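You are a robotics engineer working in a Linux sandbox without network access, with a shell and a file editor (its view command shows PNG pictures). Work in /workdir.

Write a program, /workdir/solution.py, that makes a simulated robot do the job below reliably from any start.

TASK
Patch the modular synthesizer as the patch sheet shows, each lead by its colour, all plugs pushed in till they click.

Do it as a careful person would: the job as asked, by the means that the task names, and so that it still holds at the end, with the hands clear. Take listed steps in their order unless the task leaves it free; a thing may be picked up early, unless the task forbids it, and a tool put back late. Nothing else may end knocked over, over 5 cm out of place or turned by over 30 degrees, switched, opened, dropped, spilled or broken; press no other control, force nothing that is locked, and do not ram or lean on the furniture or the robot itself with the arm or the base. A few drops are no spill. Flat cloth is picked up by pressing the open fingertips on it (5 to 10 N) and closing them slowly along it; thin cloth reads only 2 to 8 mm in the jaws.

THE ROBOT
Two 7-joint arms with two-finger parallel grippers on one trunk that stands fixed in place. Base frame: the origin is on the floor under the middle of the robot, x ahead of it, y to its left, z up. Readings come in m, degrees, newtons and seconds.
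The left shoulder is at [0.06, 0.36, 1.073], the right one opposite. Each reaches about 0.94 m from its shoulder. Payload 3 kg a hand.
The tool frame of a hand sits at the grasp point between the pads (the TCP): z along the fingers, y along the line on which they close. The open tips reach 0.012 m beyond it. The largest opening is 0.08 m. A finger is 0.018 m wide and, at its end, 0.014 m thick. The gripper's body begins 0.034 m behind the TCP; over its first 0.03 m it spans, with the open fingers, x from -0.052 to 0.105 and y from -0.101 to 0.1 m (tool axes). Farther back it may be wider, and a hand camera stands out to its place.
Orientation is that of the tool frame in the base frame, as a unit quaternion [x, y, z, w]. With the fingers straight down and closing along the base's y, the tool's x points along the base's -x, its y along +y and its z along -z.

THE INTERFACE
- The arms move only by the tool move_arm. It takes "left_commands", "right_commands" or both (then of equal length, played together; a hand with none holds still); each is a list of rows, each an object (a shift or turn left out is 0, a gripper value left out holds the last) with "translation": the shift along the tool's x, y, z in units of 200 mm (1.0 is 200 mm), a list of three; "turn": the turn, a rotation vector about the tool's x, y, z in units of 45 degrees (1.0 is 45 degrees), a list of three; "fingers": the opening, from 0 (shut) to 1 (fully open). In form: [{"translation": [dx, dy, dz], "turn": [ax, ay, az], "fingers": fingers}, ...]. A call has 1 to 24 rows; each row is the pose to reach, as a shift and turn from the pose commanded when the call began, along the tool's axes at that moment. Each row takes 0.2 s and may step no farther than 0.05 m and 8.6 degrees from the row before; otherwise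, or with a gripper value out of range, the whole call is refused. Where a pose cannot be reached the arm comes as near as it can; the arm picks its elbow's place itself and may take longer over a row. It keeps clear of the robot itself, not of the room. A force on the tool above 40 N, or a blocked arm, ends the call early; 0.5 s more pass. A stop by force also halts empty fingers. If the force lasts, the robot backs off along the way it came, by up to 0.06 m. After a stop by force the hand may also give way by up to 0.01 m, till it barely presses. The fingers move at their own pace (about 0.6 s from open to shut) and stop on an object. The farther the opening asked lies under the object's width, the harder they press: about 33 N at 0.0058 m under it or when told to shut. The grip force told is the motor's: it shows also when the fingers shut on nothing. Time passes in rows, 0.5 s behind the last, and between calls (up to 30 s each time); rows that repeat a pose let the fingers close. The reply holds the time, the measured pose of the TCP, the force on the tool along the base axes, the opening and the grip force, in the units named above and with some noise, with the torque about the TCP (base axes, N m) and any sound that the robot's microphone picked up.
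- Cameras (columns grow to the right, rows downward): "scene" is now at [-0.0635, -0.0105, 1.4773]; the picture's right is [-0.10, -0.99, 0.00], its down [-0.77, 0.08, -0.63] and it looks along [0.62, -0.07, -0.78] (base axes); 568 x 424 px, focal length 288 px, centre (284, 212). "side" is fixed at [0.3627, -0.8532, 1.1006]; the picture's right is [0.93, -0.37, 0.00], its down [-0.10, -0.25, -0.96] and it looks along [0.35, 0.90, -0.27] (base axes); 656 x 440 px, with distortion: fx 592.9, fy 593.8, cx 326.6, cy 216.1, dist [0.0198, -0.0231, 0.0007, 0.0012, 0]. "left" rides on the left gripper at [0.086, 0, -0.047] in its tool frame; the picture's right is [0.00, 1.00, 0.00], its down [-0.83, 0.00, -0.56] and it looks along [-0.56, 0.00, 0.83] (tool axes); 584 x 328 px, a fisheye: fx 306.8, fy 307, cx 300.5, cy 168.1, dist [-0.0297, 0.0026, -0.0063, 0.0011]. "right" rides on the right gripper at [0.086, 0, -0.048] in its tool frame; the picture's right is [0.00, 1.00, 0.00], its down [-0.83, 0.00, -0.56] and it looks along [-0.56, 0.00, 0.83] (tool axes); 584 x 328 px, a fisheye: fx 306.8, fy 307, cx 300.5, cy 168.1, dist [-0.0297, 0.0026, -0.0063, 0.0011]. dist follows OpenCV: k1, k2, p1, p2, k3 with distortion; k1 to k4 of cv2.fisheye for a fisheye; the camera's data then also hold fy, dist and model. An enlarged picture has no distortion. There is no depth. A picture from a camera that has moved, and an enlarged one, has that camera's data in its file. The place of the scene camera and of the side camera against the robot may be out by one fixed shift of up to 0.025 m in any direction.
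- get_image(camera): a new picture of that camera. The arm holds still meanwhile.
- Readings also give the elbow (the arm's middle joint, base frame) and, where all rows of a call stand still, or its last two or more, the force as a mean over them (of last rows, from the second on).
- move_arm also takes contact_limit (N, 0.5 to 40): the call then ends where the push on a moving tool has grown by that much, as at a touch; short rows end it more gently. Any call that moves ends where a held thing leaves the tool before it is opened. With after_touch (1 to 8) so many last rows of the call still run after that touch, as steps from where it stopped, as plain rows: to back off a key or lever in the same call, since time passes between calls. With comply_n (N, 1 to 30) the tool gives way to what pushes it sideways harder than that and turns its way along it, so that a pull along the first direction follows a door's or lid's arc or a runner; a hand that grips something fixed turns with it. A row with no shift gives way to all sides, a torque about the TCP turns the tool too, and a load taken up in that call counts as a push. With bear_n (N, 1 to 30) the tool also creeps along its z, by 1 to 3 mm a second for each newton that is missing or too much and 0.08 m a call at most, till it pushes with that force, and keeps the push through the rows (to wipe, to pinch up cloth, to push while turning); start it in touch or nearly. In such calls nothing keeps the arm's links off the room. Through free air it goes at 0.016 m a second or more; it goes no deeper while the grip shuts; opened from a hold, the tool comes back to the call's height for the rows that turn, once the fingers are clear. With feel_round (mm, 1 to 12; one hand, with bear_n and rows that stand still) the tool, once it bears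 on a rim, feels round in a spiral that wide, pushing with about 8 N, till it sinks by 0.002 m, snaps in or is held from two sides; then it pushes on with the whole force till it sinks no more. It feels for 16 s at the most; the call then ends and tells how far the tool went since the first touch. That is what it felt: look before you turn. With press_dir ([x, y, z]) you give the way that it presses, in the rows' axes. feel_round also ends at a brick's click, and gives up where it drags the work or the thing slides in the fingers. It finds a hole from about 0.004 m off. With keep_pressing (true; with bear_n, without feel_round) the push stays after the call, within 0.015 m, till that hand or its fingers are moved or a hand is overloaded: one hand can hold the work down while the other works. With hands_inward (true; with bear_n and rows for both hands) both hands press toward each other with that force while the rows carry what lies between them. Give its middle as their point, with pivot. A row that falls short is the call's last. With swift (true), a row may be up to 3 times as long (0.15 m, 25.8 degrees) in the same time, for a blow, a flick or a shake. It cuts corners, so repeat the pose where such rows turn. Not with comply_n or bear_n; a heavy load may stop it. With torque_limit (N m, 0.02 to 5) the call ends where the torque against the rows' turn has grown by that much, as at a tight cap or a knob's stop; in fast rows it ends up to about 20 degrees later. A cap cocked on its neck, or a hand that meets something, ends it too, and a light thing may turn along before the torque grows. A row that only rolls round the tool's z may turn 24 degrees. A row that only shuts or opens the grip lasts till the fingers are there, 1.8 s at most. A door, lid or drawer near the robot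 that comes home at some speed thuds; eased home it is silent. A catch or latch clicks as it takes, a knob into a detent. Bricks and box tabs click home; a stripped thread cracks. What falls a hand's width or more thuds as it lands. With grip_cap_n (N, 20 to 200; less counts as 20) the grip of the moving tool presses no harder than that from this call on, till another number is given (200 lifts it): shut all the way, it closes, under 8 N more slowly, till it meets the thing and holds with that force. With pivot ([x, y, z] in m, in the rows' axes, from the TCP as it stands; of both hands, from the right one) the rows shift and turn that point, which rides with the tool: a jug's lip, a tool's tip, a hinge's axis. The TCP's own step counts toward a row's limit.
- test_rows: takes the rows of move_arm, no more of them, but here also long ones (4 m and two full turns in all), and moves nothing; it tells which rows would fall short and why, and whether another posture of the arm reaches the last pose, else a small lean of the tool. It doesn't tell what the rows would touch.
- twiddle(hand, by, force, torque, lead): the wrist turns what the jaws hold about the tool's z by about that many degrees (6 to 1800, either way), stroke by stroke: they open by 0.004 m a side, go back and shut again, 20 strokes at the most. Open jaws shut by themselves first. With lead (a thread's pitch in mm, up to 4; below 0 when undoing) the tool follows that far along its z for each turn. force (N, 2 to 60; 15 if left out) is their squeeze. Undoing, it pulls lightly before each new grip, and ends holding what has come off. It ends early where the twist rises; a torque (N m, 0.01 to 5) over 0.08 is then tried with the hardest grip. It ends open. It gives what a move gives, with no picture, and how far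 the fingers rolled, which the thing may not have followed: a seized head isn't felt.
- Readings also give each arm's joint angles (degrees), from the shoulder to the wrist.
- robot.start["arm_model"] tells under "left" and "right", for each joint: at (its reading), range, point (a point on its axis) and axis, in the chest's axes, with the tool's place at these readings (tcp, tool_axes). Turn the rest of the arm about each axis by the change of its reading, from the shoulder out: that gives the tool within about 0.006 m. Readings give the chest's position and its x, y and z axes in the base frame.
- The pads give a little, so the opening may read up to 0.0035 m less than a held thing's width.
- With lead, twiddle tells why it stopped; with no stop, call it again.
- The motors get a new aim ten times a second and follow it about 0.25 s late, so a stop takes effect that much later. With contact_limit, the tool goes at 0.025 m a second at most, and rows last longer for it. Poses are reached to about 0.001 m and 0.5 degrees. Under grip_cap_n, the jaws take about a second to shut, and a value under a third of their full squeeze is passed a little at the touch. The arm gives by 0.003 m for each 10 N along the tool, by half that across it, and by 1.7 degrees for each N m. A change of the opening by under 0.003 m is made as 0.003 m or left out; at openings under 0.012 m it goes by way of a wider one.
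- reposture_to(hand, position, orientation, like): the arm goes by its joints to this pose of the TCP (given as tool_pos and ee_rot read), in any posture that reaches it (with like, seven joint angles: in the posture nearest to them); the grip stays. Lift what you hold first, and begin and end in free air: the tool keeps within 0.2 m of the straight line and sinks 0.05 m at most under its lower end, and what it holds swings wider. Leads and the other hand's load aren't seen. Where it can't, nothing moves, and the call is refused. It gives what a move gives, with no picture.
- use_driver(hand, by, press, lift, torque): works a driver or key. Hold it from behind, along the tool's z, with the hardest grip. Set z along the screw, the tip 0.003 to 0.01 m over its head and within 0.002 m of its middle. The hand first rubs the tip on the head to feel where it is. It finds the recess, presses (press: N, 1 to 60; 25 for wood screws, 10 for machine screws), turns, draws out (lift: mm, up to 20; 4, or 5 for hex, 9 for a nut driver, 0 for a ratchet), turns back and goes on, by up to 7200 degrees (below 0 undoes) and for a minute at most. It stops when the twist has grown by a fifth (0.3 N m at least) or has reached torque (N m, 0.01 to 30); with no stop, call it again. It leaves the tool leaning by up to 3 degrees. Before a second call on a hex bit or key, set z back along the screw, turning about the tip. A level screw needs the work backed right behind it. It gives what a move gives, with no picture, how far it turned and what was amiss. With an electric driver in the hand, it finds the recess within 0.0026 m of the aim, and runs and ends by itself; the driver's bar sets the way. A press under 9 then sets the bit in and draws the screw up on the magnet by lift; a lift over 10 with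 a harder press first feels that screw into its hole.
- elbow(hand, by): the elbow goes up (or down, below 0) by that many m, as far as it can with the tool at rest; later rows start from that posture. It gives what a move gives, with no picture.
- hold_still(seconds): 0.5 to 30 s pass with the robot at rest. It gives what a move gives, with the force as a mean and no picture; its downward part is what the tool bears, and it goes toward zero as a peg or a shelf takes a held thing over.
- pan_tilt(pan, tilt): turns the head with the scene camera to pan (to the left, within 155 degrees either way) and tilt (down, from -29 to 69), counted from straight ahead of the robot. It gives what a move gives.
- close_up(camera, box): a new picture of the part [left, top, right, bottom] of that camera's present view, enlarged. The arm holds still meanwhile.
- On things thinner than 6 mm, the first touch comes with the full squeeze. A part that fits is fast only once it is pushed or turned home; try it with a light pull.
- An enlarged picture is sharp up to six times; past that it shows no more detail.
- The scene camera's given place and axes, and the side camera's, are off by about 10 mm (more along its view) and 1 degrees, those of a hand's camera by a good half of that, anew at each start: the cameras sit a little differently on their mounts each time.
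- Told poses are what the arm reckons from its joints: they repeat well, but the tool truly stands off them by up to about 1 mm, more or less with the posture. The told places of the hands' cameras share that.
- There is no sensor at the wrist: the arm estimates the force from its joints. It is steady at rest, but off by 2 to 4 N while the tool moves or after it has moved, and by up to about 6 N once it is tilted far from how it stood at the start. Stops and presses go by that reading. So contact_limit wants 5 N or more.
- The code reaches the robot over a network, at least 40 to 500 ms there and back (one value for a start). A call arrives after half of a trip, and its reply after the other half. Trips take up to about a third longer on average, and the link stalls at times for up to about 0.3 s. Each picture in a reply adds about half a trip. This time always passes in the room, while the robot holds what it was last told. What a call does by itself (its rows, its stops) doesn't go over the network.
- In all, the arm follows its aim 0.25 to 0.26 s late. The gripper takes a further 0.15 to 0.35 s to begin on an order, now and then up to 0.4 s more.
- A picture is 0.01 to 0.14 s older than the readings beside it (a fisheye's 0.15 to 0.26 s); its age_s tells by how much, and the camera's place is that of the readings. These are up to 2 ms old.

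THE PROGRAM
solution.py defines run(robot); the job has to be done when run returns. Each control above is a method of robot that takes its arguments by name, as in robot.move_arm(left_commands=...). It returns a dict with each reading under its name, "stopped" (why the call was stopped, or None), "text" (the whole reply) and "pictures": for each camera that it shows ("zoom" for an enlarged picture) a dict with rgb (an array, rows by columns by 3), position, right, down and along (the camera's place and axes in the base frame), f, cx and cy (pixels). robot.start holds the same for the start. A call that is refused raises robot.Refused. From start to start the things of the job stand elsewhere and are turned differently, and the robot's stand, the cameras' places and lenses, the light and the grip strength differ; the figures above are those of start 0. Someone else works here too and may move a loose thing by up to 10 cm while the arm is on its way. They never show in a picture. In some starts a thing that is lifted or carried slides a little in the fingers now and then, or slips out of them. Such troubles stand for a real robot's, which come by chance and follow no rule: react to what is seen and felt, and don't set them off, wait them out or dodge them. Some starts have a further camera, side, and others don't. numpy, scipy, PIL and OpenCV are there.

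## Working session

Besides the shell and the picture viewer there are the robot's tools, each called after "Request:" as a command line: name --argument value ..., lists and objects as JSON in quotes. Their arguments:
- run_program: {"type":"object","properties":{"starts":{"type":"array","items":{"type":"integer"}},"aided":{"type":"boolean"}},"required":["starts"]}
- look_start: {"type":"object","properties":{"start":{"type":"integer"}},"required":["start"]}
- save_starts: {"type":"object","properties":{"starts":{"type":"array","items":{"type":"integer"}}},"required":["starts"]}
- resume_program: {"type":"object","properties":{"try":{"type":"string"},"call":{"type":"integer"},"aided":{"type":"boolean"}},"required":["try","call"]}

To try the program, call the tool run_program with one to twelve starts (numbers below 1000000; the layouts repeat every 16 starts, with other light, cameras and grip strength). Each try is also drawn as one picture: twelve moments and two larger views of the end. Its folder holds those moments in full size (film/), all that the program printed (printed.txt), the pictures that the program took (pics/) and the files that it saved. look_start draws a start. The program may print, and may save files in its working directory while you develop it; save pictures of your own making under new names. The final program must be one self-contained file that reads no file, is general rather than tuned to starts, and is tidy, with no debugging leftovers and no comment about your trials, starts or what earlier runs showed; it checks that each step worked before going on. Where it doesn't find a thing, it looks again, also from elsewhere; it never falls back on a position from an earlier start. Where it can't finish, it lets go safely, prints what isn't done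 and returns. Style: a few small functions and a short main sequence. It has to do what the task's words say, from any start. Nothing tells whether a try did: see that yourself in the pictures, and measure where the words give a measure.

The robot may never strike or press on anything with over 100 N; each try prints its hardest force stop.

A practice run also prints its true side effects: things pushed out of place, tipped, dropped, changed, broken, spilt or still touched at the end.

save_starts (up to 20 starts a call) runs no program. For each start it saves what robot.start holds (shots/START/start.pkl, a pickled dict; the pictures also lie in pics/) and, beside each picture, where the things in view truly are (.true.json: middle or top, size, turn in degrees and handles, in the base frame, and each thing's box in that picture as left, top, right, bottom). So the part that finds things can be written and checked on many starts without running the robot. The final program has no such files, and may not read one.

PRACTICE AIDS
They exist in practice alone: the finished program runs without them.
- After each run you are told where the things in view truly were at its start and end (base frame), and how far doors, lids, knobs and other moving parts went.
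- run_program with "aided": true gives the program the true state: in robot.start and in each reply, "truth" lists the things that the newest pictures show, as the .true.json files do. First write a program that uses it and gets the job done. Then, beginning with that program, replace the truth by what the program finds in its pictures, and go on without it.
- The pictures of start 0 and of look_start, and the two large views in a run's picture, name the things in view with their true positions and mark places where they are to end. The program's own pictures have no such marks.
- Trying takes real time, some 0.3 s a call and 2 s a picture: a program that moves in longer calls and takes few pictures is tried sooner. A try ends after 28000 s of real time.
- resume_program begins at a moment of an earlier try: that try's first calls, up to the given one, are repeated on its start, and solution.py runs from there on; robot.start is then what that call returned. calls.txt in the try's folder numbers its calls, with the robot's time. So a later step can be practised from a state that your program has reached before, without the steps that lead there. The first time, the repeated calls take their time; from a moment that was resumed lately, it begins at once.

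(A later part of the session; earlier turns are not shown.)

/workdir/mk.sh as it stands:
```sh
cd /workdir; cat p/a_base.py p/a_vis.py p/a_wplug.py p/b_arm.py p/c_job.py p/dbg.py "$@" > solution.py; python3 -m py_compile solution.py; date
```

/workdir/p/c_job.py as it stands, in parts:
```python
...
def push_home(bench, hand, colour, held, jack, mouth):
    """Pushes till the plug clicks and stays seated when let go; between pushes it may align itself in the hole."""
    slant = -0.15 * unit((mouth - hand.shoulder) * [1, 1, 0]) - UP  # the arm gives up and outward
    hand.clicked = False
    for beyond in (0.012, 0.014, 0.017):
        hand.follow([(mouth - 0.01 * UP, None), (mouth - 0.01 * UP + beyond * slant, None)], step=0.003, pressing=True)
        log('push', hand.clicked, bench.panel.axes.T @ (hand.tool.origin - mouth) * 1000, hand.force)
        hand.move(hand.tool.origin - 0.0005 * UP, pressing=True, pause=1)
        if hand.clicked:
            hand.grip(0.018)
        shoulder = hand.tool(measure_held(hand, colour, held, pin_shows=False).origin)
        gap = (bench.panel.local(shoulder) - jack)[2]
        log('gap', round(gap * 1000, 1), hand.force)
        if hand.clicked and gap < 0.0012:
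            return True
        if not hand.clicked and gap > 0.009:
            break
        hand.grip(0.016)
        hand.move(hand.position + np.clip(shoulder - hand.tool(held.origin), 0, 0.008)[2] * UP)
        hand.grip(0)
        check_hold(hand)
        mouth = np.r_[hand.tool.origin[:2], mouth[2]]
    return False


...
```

```bash
cd /workdir && grep -h "^gap\|^push" runs/036_start102/log.txt | head -4; python3 - <<'E'
import glob,re,numpy as np
G=[];F=[]
for f in sorted(glob.glob('runs/03[0-8]*/log.txt')+glob.glob('runs/028*/log.txt')):
    last=None;n=0
    for l in open(f):
        if l.startswith('push '): last=l
        if l.startswith('gap ') and last:
            if 'True' in last:
                g=float(l.split()[1]); nums=[float(x) for x in re.findall(r'-?\d+\.\d*',last)]
                G.append((g,nums[2],nums[-1],f))
            else: F.append((float(l.split()[1]),f))
g=np.array([x[0] for x in G]); print(len(g),np.percentile(g,[0,1,5,25,50,75,90,95,99,100]).round(2),[(t,int((g>=t).sum())) for t in (0.3,0.4,0.5,0.6,0.7,0.8,1.0,1.2)])
print('force',np.percentile([x[2] for x in G],[0,1,5,50,95,100]))
print([x for x in G if x[0]>=0.7]); print('no click',F)
E
```

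```text
push False [-0.2108  0.1886 -8.8457] [-4.6  1.4 18.3]
gap 5.4 [-0.9 -1.7 -0.2]
push True [  0.0222  -0.3994 -14.5457] [ 2.1 -1.5 10. ]
gap -0.4 [ 1.9 -0.3 -3.9]
533 [-3.1  -1.87 -1.3  -0.8  -0.6  -0.3   0.    0.4   1.67  4.2 ] [(0.3, 36), (0.4, 29), (0.5, 26), (0.6, 26), (0.7, 22), (0.8, 20), (1.0, 19), (1.2, 16)]
force [ 6.5    8.532  9.7   12.5   16.7   25.8  ]
[(1.6, -13.622, 17.1, 'runs/028_start46/log.txt'), (2.1, -14.3463, 20.4, 'runs/028_start58/log.txt'), (2.4, -13.2407, 19.7, 'runs/030_start64/log.txt'), (1.1, -13.3163, 12.8, 'runs/030_start66/log.txt'), (1.0, -13.0321, 15.8, 'runs/030_start66/log.txt'), (1.3, -12.6721, 13.9, 'runs/030_start66/log.txt'), (1.3, -13.0721, 16.2, 'runs/030_start66/log.txt'), (1.6, -11.9721, 21.4, 'runs/030_start66/log.txt'), (4.2, -10.6152, 21.9, 'runs/030_start66/log.txt'), (1.8, -10.5152, 25.8, 'runs/030_start66/log.txt'), (1.3, -13.1689, 17.5, 'runs/030_start66/log.txt'), (1.3, -12.8689, 19.7, 'runs/030_start66/log.txt'), (1.2, -13.0812, 14.9, 'runs/030_start66/log.txt'), (1.3, -12.6812, 14.9, 'runs/030_start66/log.txt'), (1.4, -13.1812, 20.8, 'runs/030_start66/log.txt'), (1.1, -12.8594, 14.9, 'runs/030_start66/log.txt'), (0.8, -12.5742, 18.6, 'runs/030_start69/log.txt'), (1.7, -12.5693, 20.9, 'runs/030_start73/log.txt'), (1.4, -14.689, 17.1, 'runs/030_start74/log.txt'), (0.7, -14.1242, 11.3, 'runs/036_start121/log.txt'), (2.4, -13.5207, 18.7, 'runs/036_start90/log.txt'), (0.7, -13.366, 12.6, 'runs/036_start92/log.txt')]
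no click [(4.9, 'runs/028_start44/log.txt'), (5.4, 'runs/028_start44/log.txt'), (3.6, 'runs/028_start46/log.txt'), (5.9, 'runs/028_start46/log.txt'), (4.1, 'runs/028_start46/log.txt'), (3.8, 'runs/028_start46/log.txt'), (5.4, 'runs/028_start46/log.txt'), (1.6, 'runs/028_start46/log.txt'), (1.7, 'runs/028_start46/log.txt'), (3.8, 'runs/028_start46/log.txt'), (3.9, 'runs/028_start46/log.txt'), (3.9, 'runs/028_start47/log.txt'), (6.4, 'runs/028_start47/log.txt'), (2.8, 'runs/028_start47/log.txt'), (4.6, 'runs/028_start47/log.txt'), (3.9, 'runs/028_start47/log.txt'), (3.8, 'runs/028_start49/log.txt'), (4.0, 'runs/028_start49/log.txt'), (4.2, 'runs/028_start49/log.txt'), (4.0, 'runs/028_start49/log.txt'), (3.7, 'runs/028_start49/log.txt'), (4.6, 'runs/028_start54/log.txt'), (4.3, 'runs/028_start54/log.txt'), (4.8, 'runs/028_start54/log.txt'), (4.5, 'runs/028_start54/log.txt'), (4.4, 'runs/028_start54/log.txt'), (4.9, 'runs/028_start54/log.txt'), (5.4, 'runs/028_start54/log.txt'), (4.1, 'runs/028_start54/log.txt'), (4.1, 'runs/028_start54/log.txt'), (3.8, 'runs/028_start55/log.txt'), (3.7, 'runs/028_start55/log.txt'), (3.9, 'runs/028_start55/log.txt'), (5.4, 'runs/028_start58/log.txt'), (5.3, 'runs/028_start58/log.txt'), (2.2, 'runs/028_start58/log.txt'), (1.9, 'runs/028_start58/log.txt'), (2.4, 'runs/028_start58/log.txt'), (2.4, 'runs/028_start58/log.txt'), (2.7, 'runs/028_start58/log.txt'), (3.1, 'runs/028_start58/log.txt'), (3.0, 'runs/028_start58/log.txt'), (3.0, 'runs/028_start58/log.txt'), (2.6, 'runs/028_start58/log.txt'), (2.6, 'runs/028_start58/log.txt'), (2.1, 'runs/028_start58/log.txt'), (3.5, 'runs/028_start59/log.txt'), (4.2, 'runs/028_start59/log.txt'), (3.5, 'runs/028_start61/log.txt'), (3.5, 'runs/028_start61/log.txt'), (4.4, 'runs/028_start61/log.txt'), (3.7,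 'runs/028_start62/log.txt'), (-0.3, 'runs/028_start62/log.txt'), (5.0, 'runs/028_start62/log.txt'), (4.4, 'runs/028_start62/log.txt'), (4.3, 'runs/030_start64/log.txt'), (4.2, 'runs/030_start64/log.txt'), (3.9, 'runs/030_start64/log.txt'), (3.8, 'runs/030_start64/log.txt'), (-0.3, 'runs/030_start64/log.txt'), (2.3, 'runs/030_start64/log.txt'), (2.5, 'runs/030_start64/log.txt'), (4.5, 'runs/030_start64/log.txt'), (3.7, 'runs/030_start65/log.txt'), (4.1, 'runs/030_start65/log.txt'), (4.1, 'runs/030_start66/log.txt'), (3.9, 'runs/030_start66/log.txt'), (4.2, 'runs/030_start66/log.txt'), (6.0, 'runs/030_start66/log.txt'), (5.0, 'runs/030_start66/log.txt'), (2.6, 'runs/030_start66/log.txt'), (3.6, 'runs/030_start66/log.txt'), (3.5, 'runs/030_start66/log.txt'), (3.2, 'runs/030_start66/log.txt'), (4.4, 'runs/030_start66/log.txt'), (5.7, 'runs/030_start66/log.txt'), (1.8, 'runs/030_start66/log.txt'), (1.7, 'runs/030_start66/log.txt'), (1.2, 'runs/030_start66/log.txt'), (3.9, 'runs/030_start67/log.txt'), (4.8, 'runs/030_start67/log.txt'), (5.3, 'runs/030_start67/log.txt'), (6.6, 'runs/030_start67/log.txt'), (6.3, 'runs/030_start67/log.txt'), (3.7, 'runs/030_start67/log.txt'), (3.6, 'runs/030_start68/log.txt'), (3.8, 'runs/030_start68/log.txt'), (6.2, 'runs/030_start68/log.txt'), (4.1, 'runs/030_start68/log.txt'), (6.0, 'runs/030_start68/log.txt'), (5.1, 'runs/030_start68/log.txt'), (4.4, 'runs/030_start69/log.txt'), (4.3, 'runs/030_start69/log.txt'), (4.3, 'runs/030_start69/log.txt'), (5.4, 'runs/030_start69/log.txt'), (4.6, 'runs/030_start69/log.txt'), (4.0, 'runs/030_start69/log.txt'), (3.7, 'runs/030_start69/log.txt'), (4.2, 'runs/030_start70/log.txt'), (4.3, 'runs/030_start70/log.txt'), (3.8, 'runs/030_start70/log.txt'), (5.1, 'runs/030_start70/log.txt'), (4.6, 'runs/030_start70/log.txt'),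 (3.9, 'runs/030_start71/log.txt'), (3.4, 'runs/030_start71/log.txt'), (4.1, 'runs/030_start71/log.txt'), (3.6, 'runs/030_start71/log.txt'), (3.7, 'runs/030_start71/log.txt'), (3.5, 'runs/030_start71/log.txt'), (-0.2, 'runs/030_start72/log.txt'), (2.5, 'runs/030_start72/log.txt'), (2.1, 'runs/030_start72/log.txt'), (2.2, 'runs/030_start72/log.txt'), (4.1, 'runs/030_start72/log.txt'), (2.3, 'runs/030_start72/log.txt'), (2.2, 'runs/030_start72/log.txt'), (2.8, 'runs/030_start72/log.txt'), (2.2, 'runs/030_start72/log.txt'), (1.9, 'runs/030_start72/log.txt'), (2.9, 'runs/030_start72/log.txt'), (2.2, 'runs/030_start72/log.txt'), (2.1, 'runs/030_start72/log.txt'), (2.4, 'runs/030_start72/log.txt'), (2.2, 'runs/030_start72/log.txt'), (2.4, 'runs/030_start72/log.txt'), (4.9, 'runs/030_start73/log.txt'), (4.0, 'runs/030_start73/log.txt'), (6.3, 'runs/030_start73/log.txt'), (4.6, 'runs/030_start73/log.txt'), (3.1, 'runs/030_start73/log.txt'), (2.5, 'runs/030_start73/log.txt'), (2.3, 'runs/030_start73/log.txt'), (2.1, 'runs/030_start73/log.txt'), (2.3, 'runs/030_start73/log.txt'), (2.2, 'runs/030_start73/log.txt'), (2.2, 'runs/030_start73/log.txt'), (2.0, 'runs/030_start73/log.txt'), (1.9, 'runs/030_start73/log.txt'), (2.2, 'runs/030_start73/log.txt'), (2.2, 'runs/030_start73/log.txt'), (3.4, 'runs/030_start73/log.txt'), (4.8, 'runs/030_start73/log.txt'), (4.5, 'runs/030_start73/log.txt'), (1.6, 'runs/030_start73/log.txt'), (2.3, 'runs/030_start73/log.txt'), (4.9, 'runs/030_start73/log.txt'), (4.7, 'runs/030_start73/log.txt'), (4.9, 'runs/030_start73/log.txt'), (4.6, 'runs/030_start73/log.txt'), (2.9, 'runs/030_start73/log.txt'), (2.3, 'runs/030_start73/log.txt'), (4.7, 'runs/030_start73/log.txt'), (3.0, 'runs/030_start73/log.txt'), (2.8, 'runs/030_start73/log.txt'), (3.2, 'runs/030_start73/log.txt'),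 (3.6, 'runs/030_start73/log.txt'), (4.9, 'runs/030_start73/log.txt'), (3.3, 'runs/030_start74/log.txt'), (1.4, 'runs/030_start74/log.txt'), (3.0, 'runs/030_start74/log.txt'), (3.7, 'runs/030_start75/log.txt'), (3.9, 'runs/030_start75/log.txt'), (5.0, 'runs/030_start75/log.txt'), (3.7, 'runs/030_start75/log.txt'), (-0.8, 'runs/030_start75/log.txt'), (5.4, 'runs/036_start102/log.txt'), (4.9, 'runs/036_start102/log.txt'), (5.3, 'runs/036_start102/log.txt'), (3.8, 'runs/036_start102/log.txt'), (2.9, 'runs/036_start102/log.txt'), (3.6, 'runs/036_start105/log.txt'), (3.7, 'runs/036_start108/log.txt'), (4.6, 'runs/036_start108/log.txt'), (4.7, 'runs/036_start108/log.txt'), (5.8, 'runs/036_start108/log.txt'), (6.2, 'runs/036_start108/log.txt'), (2.7, 'runs/036_start108/log.txt'), (3.7, 'runs/036_start108/log.txt'), (5.8, 'runs/036_start118/log.txt'), (3.4, 'runs/036_start118/log.txt'), (4.3, 'runs/036_start118/log.txt'), (5.1, 'runs/036_start118/log.txt'), (4.2, 'runs/036_start118/log.txt'), (2.4, 'runs/036_start118/log.txt'), (2.5, 'runs/036_start118/log.txt'), (2.4, 'runs/036_start118/log.txt'), (2.3, 'runs/036_start118/log.txt'), (2.4, 'runs/036_start118/log.txt'), (4.7, 'runs/036_start118/log.txt'), (4.9, 'runs/036_start121/log.txt'), (3.0, 'runs/036_start121/log.txt'), (4.6, 'runs/036_start121/log.txt'), (3.9, 'runs/036_start121/log.txt'), (4.1, 'runs/036_start121/log.txt'), (5.1, 'runs/036_start121/log.txt'), (1.5, 'runs/036_start121/log.txt'), (2.2, 'runs/036_start121/log.txt'), (1.7, 'runs/036_start121/log.txt'), (2.1, 'runs/036_start121/log.txt'), (2.4, 'runs/036_start121/log.txt'), (5.8, 'runs/036_start88/log.txt'), (2.6, 'runs/036_start88/log.txt'), (1.2, 'runs/036_start88/log.txt'), (3.5, 'runs/036_start88/log.txt'), (4.1, 'runs/036_start88/log.txt'), (1.4, 'runs/036_start88/log.txt'),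 (6.4, 'runs/036_start88/log.txt'), (4.2, 'runs/036_start88/log.txt'), (3.6, 'runs/036_start88/log.txt'), (5.7, 'runs/036_start89/log.txt'), (6.1, 'runs/036_start89/log.txt'), (3.6, 'runs/036_start90/log.txt'), (6.1, 'runs/036_start90/log.txt'), (6.7, 'runs/036_start90/log.txt'), (4.3, 'runs/036_start90/log.txt'), (6.6, 'runs/036_start90/log.txt'), (4.6, 'runs/036_start90/log.txt'), (3.6, 'runs/036_start90/log.txt'), (3.4, 'runs/036_start90/log.txt'), (2.1, 'runs/036_start90/log.txt'), (6.3, 'runs/036_start91/log.txt'), (5.9, 'runs/036_start93/log.txt'), (3.2, 'runs/036_start93/log.txt'), (5.3, 'runs/036_start93/log.txt'), (5.6, 'runs/036_start93/log.txt'), (3.9, 'runs/036_start93/log.txt'), (3.1, 'runs/036_start93/log.txt'), (4.1, 'runs/036_start93/log.txt'), (3.8, 'runs/036_start93/log.txt'), (5.7, 'runs/036_start93/log.txt'), (4.3, 'runs/036_start95/log.txt'), (4.6, 'runs/036_start95/log.txt'), (4.0, 'runs/036_start95/log.txt'), (6.5, 'runs/036_start95/log.txt')]
```

```bash
cd /workdir && python3 - <<'E'
c=open('p/c_job.py').read()
c=c.replace('''    """Pushes till the plug clicks and stays seated when let go; between pushes it may align itself in the hole."""
''','''    """Pushes till the plug has clicked and is right down when let go; between pushes it may align itself."""
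''')
c=c.replace("    for beyond in (0.012, 0.014, 0.017):\n","    for beyond, leeway in ((0.012, 0.0003), (0.014, 0.0006), (0.017, 0.0012)):\n")
c=c.replace("        if hand.clicked and gap < 0.0012:\n","        if hand.clicked and gap < leeway:\n")
open('p/c_job.py','w').write(c)
E
python3 fin.py && cp final.py solution.py && python3 -m py_compile solution.py && diff final_043.py solution.py | grep -c '^[<>]' && awk 'length>120' solution.py | wc -l && grep -n "log(\|dump(\|_save(\|open(" solution.py; python3 -m pyflakes solution.py 2>/dev/null; grep -n "^def push_home" -A24 solution.py; cp -r p p_047
```

```text
54
0
1123:def push_home(bench, hand, colour, held, jack, mouth):
1124-    """Pushes till the plug has clicked and is right down when let go; between pushes it may align itself."""
1125-    slant = -0.15 * unit((mouth - hand.shoulder) * [1, 1, 0]) - UP  # the arm gives up and outward
1126-    hand.clicked = False
1127-    for beyond, leeway in ((0.012, 0.0003), (0.014, 0.0006), (0.017, 0.0012)):
1128-        hand.follow([(mouth - 0.01 * UP, None), (mouth - 0.01 * UP + beyond * slant, None)], step=0.003, pressing=True)
1129-        hand.move(hand.tool.origin - 0.0005 * UP, pressing=True, pause=1)
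1130-        if hand.clicked:
1131-            hand.grip(0.018)
1132-        shoulder = hand.tool(measure_held(hand, colour, held, pin_shows=False).origin)
1133-        gap = (bench.panel.local(shoulder) - jack)[2]
1134-        if hand.clicked and gap < leeway:
1135-            return True
1136-        if not hand.clicked and gap > 0.009:
1137-            break
1138-        hand.grip(0.016)
1139-        hand.move(hand.position + np.clip(shoulder - hand.tool(held.origin), 0, 0.008)[2] * UP)
1140-        hand.grip(0)
1141-        check_hold(hand)
1142-        mouth = np.r_[hand.tool.origin[:2], mouth[2]]
1143-    return False
1144-
1145-
1146-def lead_across(bench, hand, name):
1147-    """The colour of the cable that covers most of a jack, or None."""
```

Request:
run_program --starts '[152,147,6000,6002,6005,6006,6008,6009,6011,6013,6014,6015]'

```text
start 152: the program ran to its end; ended at 1333 s after 837 calls; force stops 0; side effects: none; picture: runs/047_start152/film.png
truly, at the start (base frame, m): yellow patch lead middle [0.706, 0.427, 0.744]; yellow plug middle [0.705, 0.332, 0.746], turned 56.0 degrees; yellow plug middle [0.662, 0.341, 0.745], turned -32.0 degrees; green patch lead middle [0.661, -0.267, 0.743]; green plug middle [0.674, -0.172, 0.745], turned 19.0 degrees; green plug middle [0.715, -0.188, 0.745], turned 118.0 degrees; red patch lead middle [0.777, 0.518, 0.743]; red plug middle [0.807, 0.427, 0.745], turned -136.0 degrees; red plug middle [0.763, 0.423, 0.745], turned -135.0 degrees; blue patch lead middle [0.715, 0.347, 0.743]; blue plug middle [0.702, 0.251, 0.745], turned -57.0 degrees; blue plug middle [0.662, 0.27, 0.745], turned -60.0 degrees; orange patch lead middle [0.546, -0.239, 0.743]; orange plug middle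 [0.557, -0.143, 0.745], turned 120.0 degrees; orange plug middle [0.598, -0.158, 0.745], turned 20.0 degrees; purple patch lead middle [0.613, 0.071, 0.743]
truly, at the end (base frame, m): yellow patch lead middle [0.842, 0.194, 0.85]; yellow plug middle [0.798, 0.153, 0.804], turned -178.0 degrees; yellow plug middle [0.799, 0.237, 0.804], turned 26.0 degrees; green patch lead middle [0.76, 0.069, 0.825]; green plug middle [0.762, 0.154, 0.804], turned 122.0 degrees; green plug middle [0.761, 0.027, 0.803], turned -29.0 degrees; red patch lead middle [0.843, 0.144, 0.82]; red plug middle [0.798, 0.11, 0.804], turned 36.0 degrees; red plug middle [0.799, 0.201, 0.804], turned -25.0 degrees; blue patch lead middle [0.8, 0.201, 0.847]; blue plug middle [0.762, 0.111, 0.803], turned 121.0 degrees; blue plug middle [0.763, 0.286, 0.804], turned -25.0 degrees; orange patch lead middle [0.785, -0.012, 0.827]; orange plug middle [0.798, 0.074, 0.804], turned -13.0 degrees; orange plug middle [0.797, -0.022, 0.804], turned -33.0 degrees; purple patch lead middle [0.827, -0.005, 0.825]
All plugs are in.

start 147: the program ran to its end; ended at 1449 s after 742 calls; force stops 0; side effects: none; picture: runs/047_start147/film.png
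truly, at the start (base frame, m): yellow patch lead middle [0.638, 0.265, 0.743]; yellow plug middle [0.63, 0.172, 0.745], turned -49.0 degrees; yellow plug middle [0.587, 0.182, 0.745], turned -156.0 degrees; green patch lead middle [0.613, -0.315, 0.743]; green plug middle [0.611, -0.218, 0.745], turned 28.0 degrees; green plug middle [0.654, -0.228, 0.745], turned 128.0 degrees; red patch lead middle [0.787, 0.37, 0.743]; red plug middle [0.791, 0.275, 0.745], turned -151.0 degrees; red plug middle [0.748, 0.283, 0.745], turned -151.0 degrees; blue patch lead middle [0.629, 0.36, 0.743]; blue plug middle [0.606, 0.267, 0.745], turned -68.0 degrees; blue plug middle [0.567, 0.288, 0.745], turned -68.0 degrees; orange patch lead middle [0.673, -0.414, 0.743]; orange plug middle [0.647, -0.322, 0.745], turned 142.0 degrees; orange plug middle [0.691, -0.32, 0.745], turned 43.0 degrees; purple patch lead middle [0.526, -0.023, 0.743]
truly, at the end (base frame, m): yellow patch lead middle [0.804, 0.102, 0.855]; yellow plug middle [0.76, 0.053, 0.804], turned -154.0 degrees; yellow plug middle [0.763, 0.137, 0.804], turned 22.0 degrees; green patch lead middle [0.764, -0.009, 0.856]; green plug middle [0.724, 0.055, 0.804], turned 90.0 degrees; green plug middle [0.72, -0.072, 0.804], turned 25.0 degrees; red patch lead middle [0.802, 0.04, 0.82]; red plug middle [0.758, 0.01, 0.803], turned 4.0 degrees; red plug middle [0.761, 0.101, 0.804], turned -24.0 degrees; blue patch lead middle [0.766, 0.1, 0.845]; blue plug middle [0.723, 0.012, 0.804], turned 60.0 degrees; blue plug middle [0.728, 0.187, 0.804], turned -26.0 degrees; orange patch lead middle [0.796, -0.064, 0.821]; orange plug middle [0.757, -0.025, 0.803], turned 176.0 degrees; orange plug middle [0.754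, -0.122, 0.804], turned 19.0 degrees; purple patch lead middle [0.783, -0.088, 0.819]
All plugs are in.

start 6000: the program ran to its end; ended at 1620 s after 786 calls; force stops 0; side effects: none; picture: runs/047_start6000/film.png
truly, at the start (base frame, m): yellow patch lead middle [0.679, 0.228, 0.743]; yellow plug middle [0.656, 0.135, 0.745], turned -68.0 degrees; yellow plug middle [0.617, 0.155, 0.745], turned -167.0 degrees; green patch lead middle [0.573, -0.277, 0.743]; green plug middle [0.593, -0.183, 0.745], turned 15.0 degrees; green plug middle [0.633, -0.202, 0.745], turned 5.0 degrees; red patch lead middle [0.886, 0.368, 0.743]; red plug middle [0.891, 0.272, 0.745], turned -150.0 degrees; red plug middle [0.847, 0.28, 0.745], turned -150.0 degrees; blue patch lead middle [0.638, 0.398, 0.743]; blue plug middle [0.67, 0.308, 0.745], turned -134.0 degrees; blue plug middle [0.626, 0.303, 0.745], turned -34.0 degrees; orange patch lead middle [0.663, -0.365, 0.743]; orange plug middle [0.606, -0.288, 0.745], turned 62.0 degrees; orange plug middle [0.645, -0.27, 0.745], turned 64.0 degrees; purple patch lead middle [0.635, -0.101, 0.743]
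truly, at the end (base frame, m): yellow patch lead middle [0.83, 0.107, 0.855]; yellow plug middle [0.793, 0.053, 0.804], turned -171.0 degrees; yellow plug middle [0.786, 0.137, 0.804], turned 29.0 degrees; green patch lead middle [0.772, -0.009, 0.822]; green plug middle [0.757, 0.05, 0.804], turned 116.0 degrees; green plug middle [0.768, -0.077, 0.803], turned 32.0 degrees; red patch lead middle [0.837, 0.045, 0.82]; red plug middle [0.796, 0.01, 0.804], turned 8.0 degrees; red plug middle [0.789, 0.101, 0.804], turned -15.0 degrees; blue patch lead middle [0.793, 0.099, 0.845]; blue plug middle [0.76, 0.007, 0.803], turned 60.0 degrees; blue plug middle [0.746, 0.182, 0.804], turned -18.0 degrees; orange patch lead middle [0.842, -0.06, 0.817]; orange plug middle [0.799, -0.026, 0.803], turned 179.0 degrees; orange plug middle [0.808, -0.121, 0.804], turned 25.0 degrees; purple patch lead middle [0.832, -0.083, 0.821]
All plugs are in.

start 6002: the program ran to its end; ended at 2409 s after 1428 calls; force stops 0; side effects: none; picture: runs/047_start6002/film.png
truly, at the start (base frame, m): yellow patch lead middle [0.635, 0.443, 0.743]; yellow plug middle [0.674, 0.356, 0.745], turned -95.0 degrees; yellow plug middle [0.631, 0.347, 0.745], turned -129.0 degrees; green patch lead middle [0.749, -0.244, 0.743]; green plug middle [0.739, -0.148, 0.745], turned 33.0 degrees; green plug middle [0.783, -0.154, 0.745], turned 133.0 degrees; red patch lead middle [0.758, 0.528, 0.743]; red plug middle [0.799, 0.442, 0.745], turned -128.0 degrees; red plug middle [0.756, 0.432, 0.745], turned -128.0 degrees; blue patch lead middle [0.668, 0.532, 0.743]; blue plug middle [0.691, 0.439, 0.745], turned -139.0 degrees; blue plug middle [0.646, 0.439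, 0.746], turned 90.0 degrees; orange patch lead middle [0.678, -0.24, 0.743]; orange plug middle [0.632, -0.155, 0.745], turned 155.0 degrees; orange plug middle [0.674, -0.144, 0.745], turned 55.0 degrees; purple patch lead middle [0.629, 0.175, 0.743]
truly, at the end (base frame, m): yellow patch lead middle [0.766, 0.258, 0.844]; yellow plug middle [0.786, 0.191, 0.804], turned -163.0 degrees; yellow plug middle [0.79, 0.275, 0.804], turned 26.0 degrees; green patch lead middle [0.767, 0.11, 0.828]; green plug middle [0.744, 0.066, 0.804], turned 86.0 degrees; green plug middle [0.75, 0.193, 0.805], turned 161.0 degrees; red patch lead middle [0.83, 0.183, 0.819]; red plug middle [0.784, 0.148, 0.804], turned 30.0 degrees; red plug middle [0.788, 0.239, 0.804], turned -21.0 degrees; blue patch lead middle [0.783, 0.225, 0.843]; blue plug middle [0.756, 0.325, 0.804], turned -28.0 degrees; blue plug middle [0.748, 0.15, 0.804], turned 51.0 degrees; orange patch lead middle [0.765, 0.04, 0.837]; orange plug middle [0.782, 0.112, 0.806], turned -55.0 degrees; orange plug middle [0.778, 0.016, 0.804], turned -35.0 degrees; purple patch lead middle [0.8, 0.025, 0.826]
All plugs are in.

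start 6005: the program ran to its end; ended at 1656 s after 826 calls; force stops 0; side effects: none; picture: runs/047_start6005/film.png
truly, at the start (base frame, m): yellow patch lead middle [0.674, 0.384, 0.743]; yellow plug middle [0.723, 0.302, 0.745], turned -22.0 degrees; yellow plug middle [0.681, 0.288, 0.745], turned -122.0 degrees; green patch lead middle [0.75, -0.395, 0.743]; green plug middle [0.679, -0.331, 0.745], turned 75.0 degrees; green plug middle [0.715, -0.306, 0.745], turned 175.0 degrees; red patch lead middle [0.853, 0.399, 0.743]; red plug middle [0.861, 0.304, 0.745], turned -149.0 degrees; red plug middle [0.818, 0.311, 0.745], turned -148.0 degrees; blue patch lead middle [0.549, 0.313, 0.743]; blue plug middle [0.622, 0.252, 0.745], turned -103.0 degrees; blue plug middle [0.587, 0.225, 0.745], turned -3.0 degrees; orange patch lead middle [0.586, -0.301, 0.743]; orange plug middle [0.582, -0.205, 0.745], turned 135.0 degrees; orange plug middle [0.626, -0.214, 0.745], turned 29.0 degrees; purple patch lead middle [0.594, -0.121, 0.743]
truly, at the end (base frame, m): yellow patch lead middle [0.736, 0.089, 0.823]; yellow plug middle [0.75, 0.048, 0.804], turned 124.0 degrees; yellow plug middle [0.739, 0.131, 0.804], turned -20.0 degrees; green patch lead middle [0.773, -0.018, 0.843]; green plug middle [0.731, -0.083, 0.803], turned 32.0 degrees; green plug middle [0.714, 0.043, 0.803], turned -80.0 degrees; red patch lead middle [0.788, 0.046, 0.827]; red plug middle [0.756, 0.005, 0.804], turned -163.0 degrees; red plug middle [0.744, 0.095, 0.804], turned 30.0 degrees; blue patch lead middle [0.75, 0.093, 0.838]; blue plug middle [0.72, 0.001, 0.804], turned 67.0 degrees; blue plug middle [0.697, 0.174, 0.803], turned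 -17.0 degrees; orange patch lead middle [0.809, -0.069, 0.826]; orange plug middle [0.773, -0.126, 0.804], turned -13.0 degrees; orange plug middle [0.761, -0.03, 0.804], turned 177.0 degrees; purple patch lead middle [0.794, -0.082, 0.821]
All plugs are in.

start 6006: the program ran to its end; ended at 1741 s after 1009 calls; force stops 0; side effects: none; picture: runs/047_start6006/film.png
truly, at the start (base frame, m): yellow patch lead middle [0.686, 0.357, 0.743]; yellow plug middle [0.734, 0.274, 0.745], turned -23.0 degrees; yellow plug middle [0.692, 0.261, 0.745], turned -123.0 degrees; green patch lead middle [0.738, -0.486, 0.756]; green plug middle [0.686, -0.406, 0.746], turned 27.0 degrees; green plug middle [0.735, -0.394, 0.747], turned 5.0 degrees; red patch lead middle [0.901, 0.316, 0.743]; red plug middle [0.885, 0.222, 0.745], turned -163.0 degrees; red plug middle [0.844, 0.239, 0.745], turned -163.0 degrees; blue patch lead middle [0.597, 0.282, 0.743]; blue plug middle [0.651, 0.202, 0.745], turned -119.0 degrees; blue plug middle [0.609, 0.187, 0.745], turned -19.0 degrees; orange patch lead middle [0.621, -0.338, 0.743]; orange plug middle [0.591, -0.247, 0.745], turned 50.0 degrees; orange plug middle [0.635, -0.243, 0.745], turned 45.0 degrees; purple patch lead middle [0.59, -0.177, 0.743]
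truly, at the end (base frame, m): yellow patch lead middle [0.764, 0.039, 0.824]; yellow plug middle [0.778, -0.011, 0.804], turned 171.0 degrees; yellow plug middle [0.783, 0.073, 0.804], turned -30.0 degrees; green patch lead middle [0.75, -0.089, 0.833]; green plug middle [0.742, -0.009, 0.804], turned -15.0 degrees; green plug middle [0.735, -0.136, 0.804], turned -160.0 degrees; red patch lead middle [0.83, -0.018, 0.843]; red plug middle [0.776, -0.054, 0.804], turned 10.0 degrees; red plug middle [0.781, 0.037, 0.804], turned -21.0 degrees; blue patch lead middle [0.779, 0.037, 0.846]; blue plug middle [0.74, -0.052, 0.804], turned 149.0 degrees; blue plug middle [0.75, 0.123, 0.803], turned -28.0 degrees; orange patch lead middle [0.811, -0.129, 0.826]; orange plug middle [0.768, -0.186, 0.804], turned -24.0 degrees; orange plug middle [0.774, -0.09, 0.803], turned 160.0 degrees; purple patch lead middle [0.744, -0.167, 0.82]
All plugs are in.

start 6008: the program ran to its end; ended at 1362 s after 808 calls; force stops 0; side effects: none; picture: runs/047_start6008/film.png
truly, at the start (base frame, m): yellow patch lead middle [0.706, 0.427, 0.744]; yellow plug middle [0.705, 0.332, 0.746], turned 56.0 degrees; yellow plug middle [0.662, 0.341, 0.745], turned -32.0 degrees; green patch lead middle [0.661, -0.267, 0.743]; green plug middle [0.674, -0.172, 0.745], turned 19.0 degrees; green plug middle [0.715, -0.188, 0.745], turned 118.0 degrees; red patch lead middle [0.777, 0.518, 0.743]; red plug middle [0.807, 0.427, 0.745], turned -136.0 degrees; red plug middle [0.763, 0.423, 0.745], turned -135.0 degrees; blue patch lead middle [0.715, 0.347, 0.743]; blue plug middle [0.702, 0.251, 0.745], turned -57.0 degrees; blue plug middle [0.662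, 0.27, 0.745], turned -60.0 degrees; orange patch lead middle [0.546, -0.239, 0.743]; orange plug middle [0.557, -0.143, 0.745], turned 120.0 degrees; orange plug middle [0.598, -0.158, 0.745], turned 20.0 degrees; purple patch lead middle [0.613, 0.071, 0.743]
truly, at the end (base frame, m): yellow patch lead middle [0.817, 0.219, 0.873]; yellow plug middle [0.798, 0.153, 0.804], turned -167.0 degrees; yellow plug middle [0.799, 0.237, 0.804], turned 24.0 degrees; green patch lead middle [0.76, 0.069, 0.825]; green plug middle [0.762, 0.154, 0.804], turned 125.0 degrees; green plug middle [0.761, 0.027, 0.804], turned -27.0 degrees; red patch lead middle [0.842, 0.145, 0.819]; red plug middle [0.798, 0.11, 0.804], turned 31.0 degrees; red plug middle [0.799, 0.201, 0.804], turned -19.0 degrees; blue patch lead middle [0.8, 0.202, 0.845]; blue plug middle [0.762, 0.111, 0.804], turned 92.0 degrees; blue plug middle [0.763, 0.286, 0.804], turned -22.0 degrees; orange patch lead middle [0.794, -0.006, 0.815]; orange plug middle [0.798, 0.074, 0.804], turned -3.0 degrees; orange plug middle [0.797, -0.022, 0.804], turned -27.0 degrees; purple patch lead middle [0.832, -0.007, 0.841]
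All plugs are in.

start 6009: the program ran to its end; ended at 1379 s after 787 calls; force stops 0; side effects: none; picture: runs/047_start6009/film.png
truly, at the start (base frame, m): yellow patch lead middle [0.713, 0.365, 0.743]; yellow plug middle [0.69, 0.272, 0.745], turned -68.0 degrees; yellow plug middle [0.651, 0.292, 0.745], turned -171.0 degrees; green patch lead middle [0.637, -0.193, 0.743]; green plug middle [0.576, -0.119, 0.745], turned 67.0 degrees; green plug middle [0.615, -0.1, 0.745], turned 171.0 degrees; red patch lead middle [0.795, 0.474, 0.743]; red plug middle [0.842, 0.391, 0.745], turned -124.0 degrees; red plug middle [0.799, 0.378, 0.745], turned -124.0 degrees; blue patch lead middle [0.682, 0.455, 0.743]; blue plug middle [0.714, 0.364, 0.746], turned 96.0 degrees; blue plug middle [0.67, 0.36, 0.745], turned -12.0 degrees; orange patch lead middle [0.687, -0.294, 0.743]; orange plug middle [0.614, -0.231, 0.745], turned 177.0 degrees; orange plug middle [0.651, -0.207, 0.746], turned -61.0 degrees; purple patch lead middle [0.704, -0.039, 0.743]
truly, at the end (base frame, m): yellow patch lead middle [0.84, 0.155, 0.824]; yellow plug middle [0.793, 0.128, 0.804], turned 3.0 degrees; yellow plug middle [0.792, 0.212, 0.804], turned -18.0 degrees; green patch lead middle [0.808, 0.054, 0.845]; green plug middle [0.758, 0.127, 0.804], turned -177.0 degrees; green plug middle [0.76, 0.0, 0.804], turned 29.0 degrees; red patch lead middle [0.837, 0.118, 0.82]; red plug middle [0.794, 0.085, 0.804], turned 25.0 degrees; red plug middle [0.793, 0.176, 0.804], turned -23.0 degrees; blue patch lead middle [0.799, 0.171, 0.844]; blue plug middle [0.758, 0.085, 0.804], turned -24.0 degrees; blue plug middle [0.755, 0.26, 0.804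], turned -21.0 degrees; orange patch lead middle [0.775, -0.018, 0.818]; orange plug middle [0.797, -0.047, 0.804], turned -26.0 degrees; orange plug middle [0.795, 0.049, 0.804], turned 166.0 degrees; purple patch lead middle [0.824, -0.01, 0.822]
All plugs are in.

start 6011: the program ran to its end; ended at 1363 s after 816 calls; force stops 0; side effects: none; picture: runs/047_start6011/film.png
truly, at the start (base frame, m): yellow patch lead middle [0.76, 0.367, 0.744]; yellow plug middle [0.724, 0.277, 0.745], turned -43.0 degrees; yellow plug middle [0.688, 0.304, 0.746], turned -37.0 degrees; green patch lead middle [0.74, -0.416, 0.756]; green plug middle [0.668, -0.356, 0.745], turned 45.0 degrees; green plug middle [0.705, -0.329, 0.747], turned 19.0 degrees; red patch lead middle [0.765, 0.366, 0.745]; red plug middle [0.837, 0.308, 0.745], turned -52.0 degrees; red plug middle [0.809, 0.278, 0.746], turned 124.0 degrees; blue patch lead middle [0.535, 0.267, 0.743]; blue plug middle [0.576, 0.181, 0.745], turned -128.0 degrees; blue plug middle [0.533, 0.172, 0.745], turned -28.0 degrees; orange patch lead middle [0.545, -0.251, 0.743]; orange plug middle [0.554, -0.156, 0.745], turned 121.0 degrees; orange plug middle [0.596, -0.17, 0.745], turned 113.0 degrees; purple patch lead middle [0.599, -0.107, 0.743]
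truly, at the end (base frame, m): yellow patch lead middle [0.747, 0.082, 0.821]; yellow plug middle [0.753, 0.038, 0.804], turned 132.0 degrees; yellow plug middle [0.75, 0.122, 0.804], turned -26.0 degrees; green patch lead middle [0.764, -0.025, 0.852]; green plug middle [0.717, 0.037, 0.804], turned 99.0 degrees; green plug middle [0.72, -0.09, 0.803], turned 51.0 degrees; red patch lead middle [0.802, 0.033, 0.83]; red plug middle [0.754, -0.005, 0.804], turned 1.0 degrees; red plug middle [0.751, 0.086, 0.804], turned -22.0 degrees; blue patch lead middle [0.755, 0.081, 0.841]; blue plug middle [0.713, 0.169, 0.804], turned -24.0 degrees; blue plug middle [0.718, -0.006, 0.803], turned -163.0 degrees; orange patch lead middle [0.798, -0.079, 0.831]; orange plug middle [0.758, -0.137, 0.804], turned -19.0 degrees; orange plug middle [0.755, -0.041, 0.804], turned 170.0 degrees; purple patch lead middle [0.783, -0.098, 0.819]
All plugs are in.

start 6013: the program ran to its end; ended at 1287 s after 792 calls; force stops 0; side effects: none; picture: runs/047_start6013/film.png
truly, at the start (base frame, m): yellow patch lead middle [0.715, 0.458, 0.743]; yellow plug middle [0.71, 0.363, 0.745], turned -56.0 degrees; yellow plug middle [0.668, 0.375, 0.745], turned -156.0 degrees; green patch lead middle [0.71, -0.336, 0.743]; green plug middle [0.679, -0.245, 0.745], turned 46.0 degrees; green plug middle [0.723, -0.24, 0.745], turned 146.0 degrees; red patch lead middle [0.866, 0.43, 0.743]; red plug middle [0.836, 0.339, 0.745], turned -171.0 degrees; red plug middle [0.799, 0.362, 0.745], turned -171.0 degrees; blue patch lead middle [0.642, 0.404, 0.743]; blue plug middle [0.637, 0.308, 0.745], turned -156.0 degrees; blue plug middle [0.595, 0.321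, 0.745], turned -56.0 degrees; orange patch lead middle [0.538, -0.304, 0.743]; orange plug middle [0.558, -0.21, 0.745], turned 115.0 degrees; orange plug middle [0.597, -0.229, 0.745], turned 15.0 degrees; purple patch lead middle [0.641, 0.058, 0.743]
truly, at the end (base frame, m): yellow patch lead middle [0.824, 0.138, 0.834]; yellow plug middle [0.783, 0.188, 0.804], turned 14.0 degrees; yellow plug middle [0.774, 0.105, 0.804], turned -25.0 degrees; green patch lead middle [0.779, 0.035, 0.849]; green plug middle [0.724, -0.017, 0.803], turned 19.0 degrees; green plug middle [0.738, 0.109, 0.803], turned -92.0 degrees; red patch lead middle [0.815, 0.101, 0.836]; red plug middle [0.769, 0.062, 0.803], turned -180.0 degrees; red plug middle [0.779, 0.153, 0.804], turned 15.0 degrees; blue patch lead middle [0.784, 0.151, 0.845]; blue plug middle [0.733, 0.066, 0.804], turned 81.0 degrees; blue plug middle [0.752, 0.24, 0.804], turned -31.0 degrees; orange patch lead middle [0.807, -0.018, 0.835]; orange plug middle [0.765, 0.027, 0.804], turned -9.0 degrees; orange plug middle [0.755, -0.069, 0.804], turned -28.0 degrees; purple patch lead middle [0.786, -0.037, 0.819]
All plugs are in.

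start 6014: the program ran to its end; ended at 1720 s after 849 calls; force stops 0; side effects: none; picture: runs/047_start6014/film.png
truly, at the start (base frame, m): yellow patch lead middle [0.596, 0.18, 0.744]; yellow plug middle [0.592, 0.084, 0.745], turned -165.0 degrees; yellow plug middle [0.55, 0.097, 0.745], turned -166.0 degrees; green patch lead middle [0.633, -0.364, 0.743]; green plug middle [0.606, -0.271, 0.745], turned 43.0 degrees; green plug middle [0.65, -0.269, 0.745], turned 143.0 degrees; red patch lead middle [0.781, 0.35, 0.743]; red plug middle [0.804, 0.257, 0.745], turned -139.0 degrees; red plug middle [0.76, 0.256, 0.745], turned -139.0 degrees; blue patch lead middle [0.599, 0.282, 0.743]; blue plug middle [0.637, 0.194, 0.745], turned -30.0 degrees; blue plug middle [0.594, 0.187, 0.745], turned -46.0 degrees; orange patch lead middle [0.582, -0.431, 0.743]; orange plug middle [0.548, -0.341, 0.745], turned 147.0 degrees; orange plug middle [0.592, -0.336, 0.745], turned 47.0 degrees; purple patch lead middle [0.614, -0.09, 0.743]
truly, at the end (base frame, m): yellow patch lead middle [0.823, 0.03, 0.835]; yellow plug middle [0.778, 0.079, 0.804], turned 20.0 degrees; yellow plug middle [0.776, -0.005, 0.804], turned -6.0 degrees; green patch lead middle [0.746, -0.056, 0.818]; green plug middle [0.737, -0.131, 0.804], turned 24.0 degrees; green plug middle [0.74, -0.004, 0.804], turned -117.0 degrees; red patch lead middle [0.754, 0.014, 0.818]; red plug middle [0.775, -0.048, 0.804], turned -176.0 degrees; red plug middle [0.777, 0.043, 0.804], turned 23.0 degrees; blue patch lead middle [0.779, 0.048, 0.839]; blue plug middle [0.739, -0.047, 0.804], turned 116.0 degrees; blue plug middle [0.743, 0.128, 0.804], turned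 -27.0 degrees; orange patch lead middle [0.821, -0.127, 0.837]; orange plug middle [0.774, -0.084, 0.804], turned -6.0 degrees; orange plug middle [0.772, -0.18, 0.804], turned -32.0 degrees; purple patch lead middle [0.801, -0.147, 0.818]
All plugs are in.

start 6015: the program ran to its end; ended at 1208 s after 741 calls; force stops 0; side effects: none; picture: runs/047_start6015/film.png
truly, at the start (base frame, m): yellow patch lead middle [0.736, 0.454, 0.743]; yellow plug middle [0.727, 0.358, 0.745], turned -59.0 degrees; yellow plug middle [0.686, 0.372, 0.745], turned -158.0 degrees; green patch lead middle [0.596, -0.222, 0.743]; green plug middle [0.593, -0.126, 0.745], turned 32.0 degrees; green plug middle [0.636, -0.135, 0.745], turned 129.0 degrees; red patch lead middle [0.842, 0.41, 0.743]; red plug middle [0.845, 0.315, 0.745], turned -151.0 degrees; red plug middle [0.802, 0.323, 0.745], turned -151.0 degrees; blue patch lead middle [0.644, 0.364, 0.743]; blue plug middle [0.669, 0.272, 0.745], turned -138.0 degrees; blue plug middle [0.625, 0.271, 0.745], turned -39.0 degrees; orange patch lead middle [0.551, -0.324, 0.743]; orange plug middle [0.546, -0.228, 0.745], turned 29.0 degrees; orange plug middle [0.589, -0.237, 0.746], turned -100.0 degrees; purple patch lead middle [0.559, -0.053, 0.743]
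truly, at the end (base frame, m): yellow patch lead middle [0.803, 0.112, 0.826]; yellow plug middle [0.761, 0.176, 0.804], turned -29.0 degrees; yellow plug middle [0.766, 0.092, 0.804], turned -177.0 degrees; green patch lead middle [0.783, 0.023, 0.853]; green plug middle [0.737, -0.037, 0.803], turned 28.0 degrees; green plug middle [0.73, 0.09, 0.804], turned -40.0 degrees; red patch lead middle [0.809, 0.102, 0.843]; red plug middle [0.768, 0.049, 0.804], turned -160.0 degrees; red plug middle [0.763, 0.14, 0.804], turned 27.0 degrees; blue patch lead middle [0.769, 0.138, 0.845]; blue plug middle [0.732, 0.047, 0.804], turned 84.0 degrees; blue plug middle [0.723, 0.222, 0.804], turned -23.0 degrees; orange patch lead middle [0.819, -0.024, 0.85]; orange plug middle [0.77, 0.013, 0.804], turned -169.0 degrees; orange plug middle [0.775, -0.083, 0.804], turned 25.0 degrees; purple patch lead middle [0.802, -0.048, 0.82]
All plugs are in.
```

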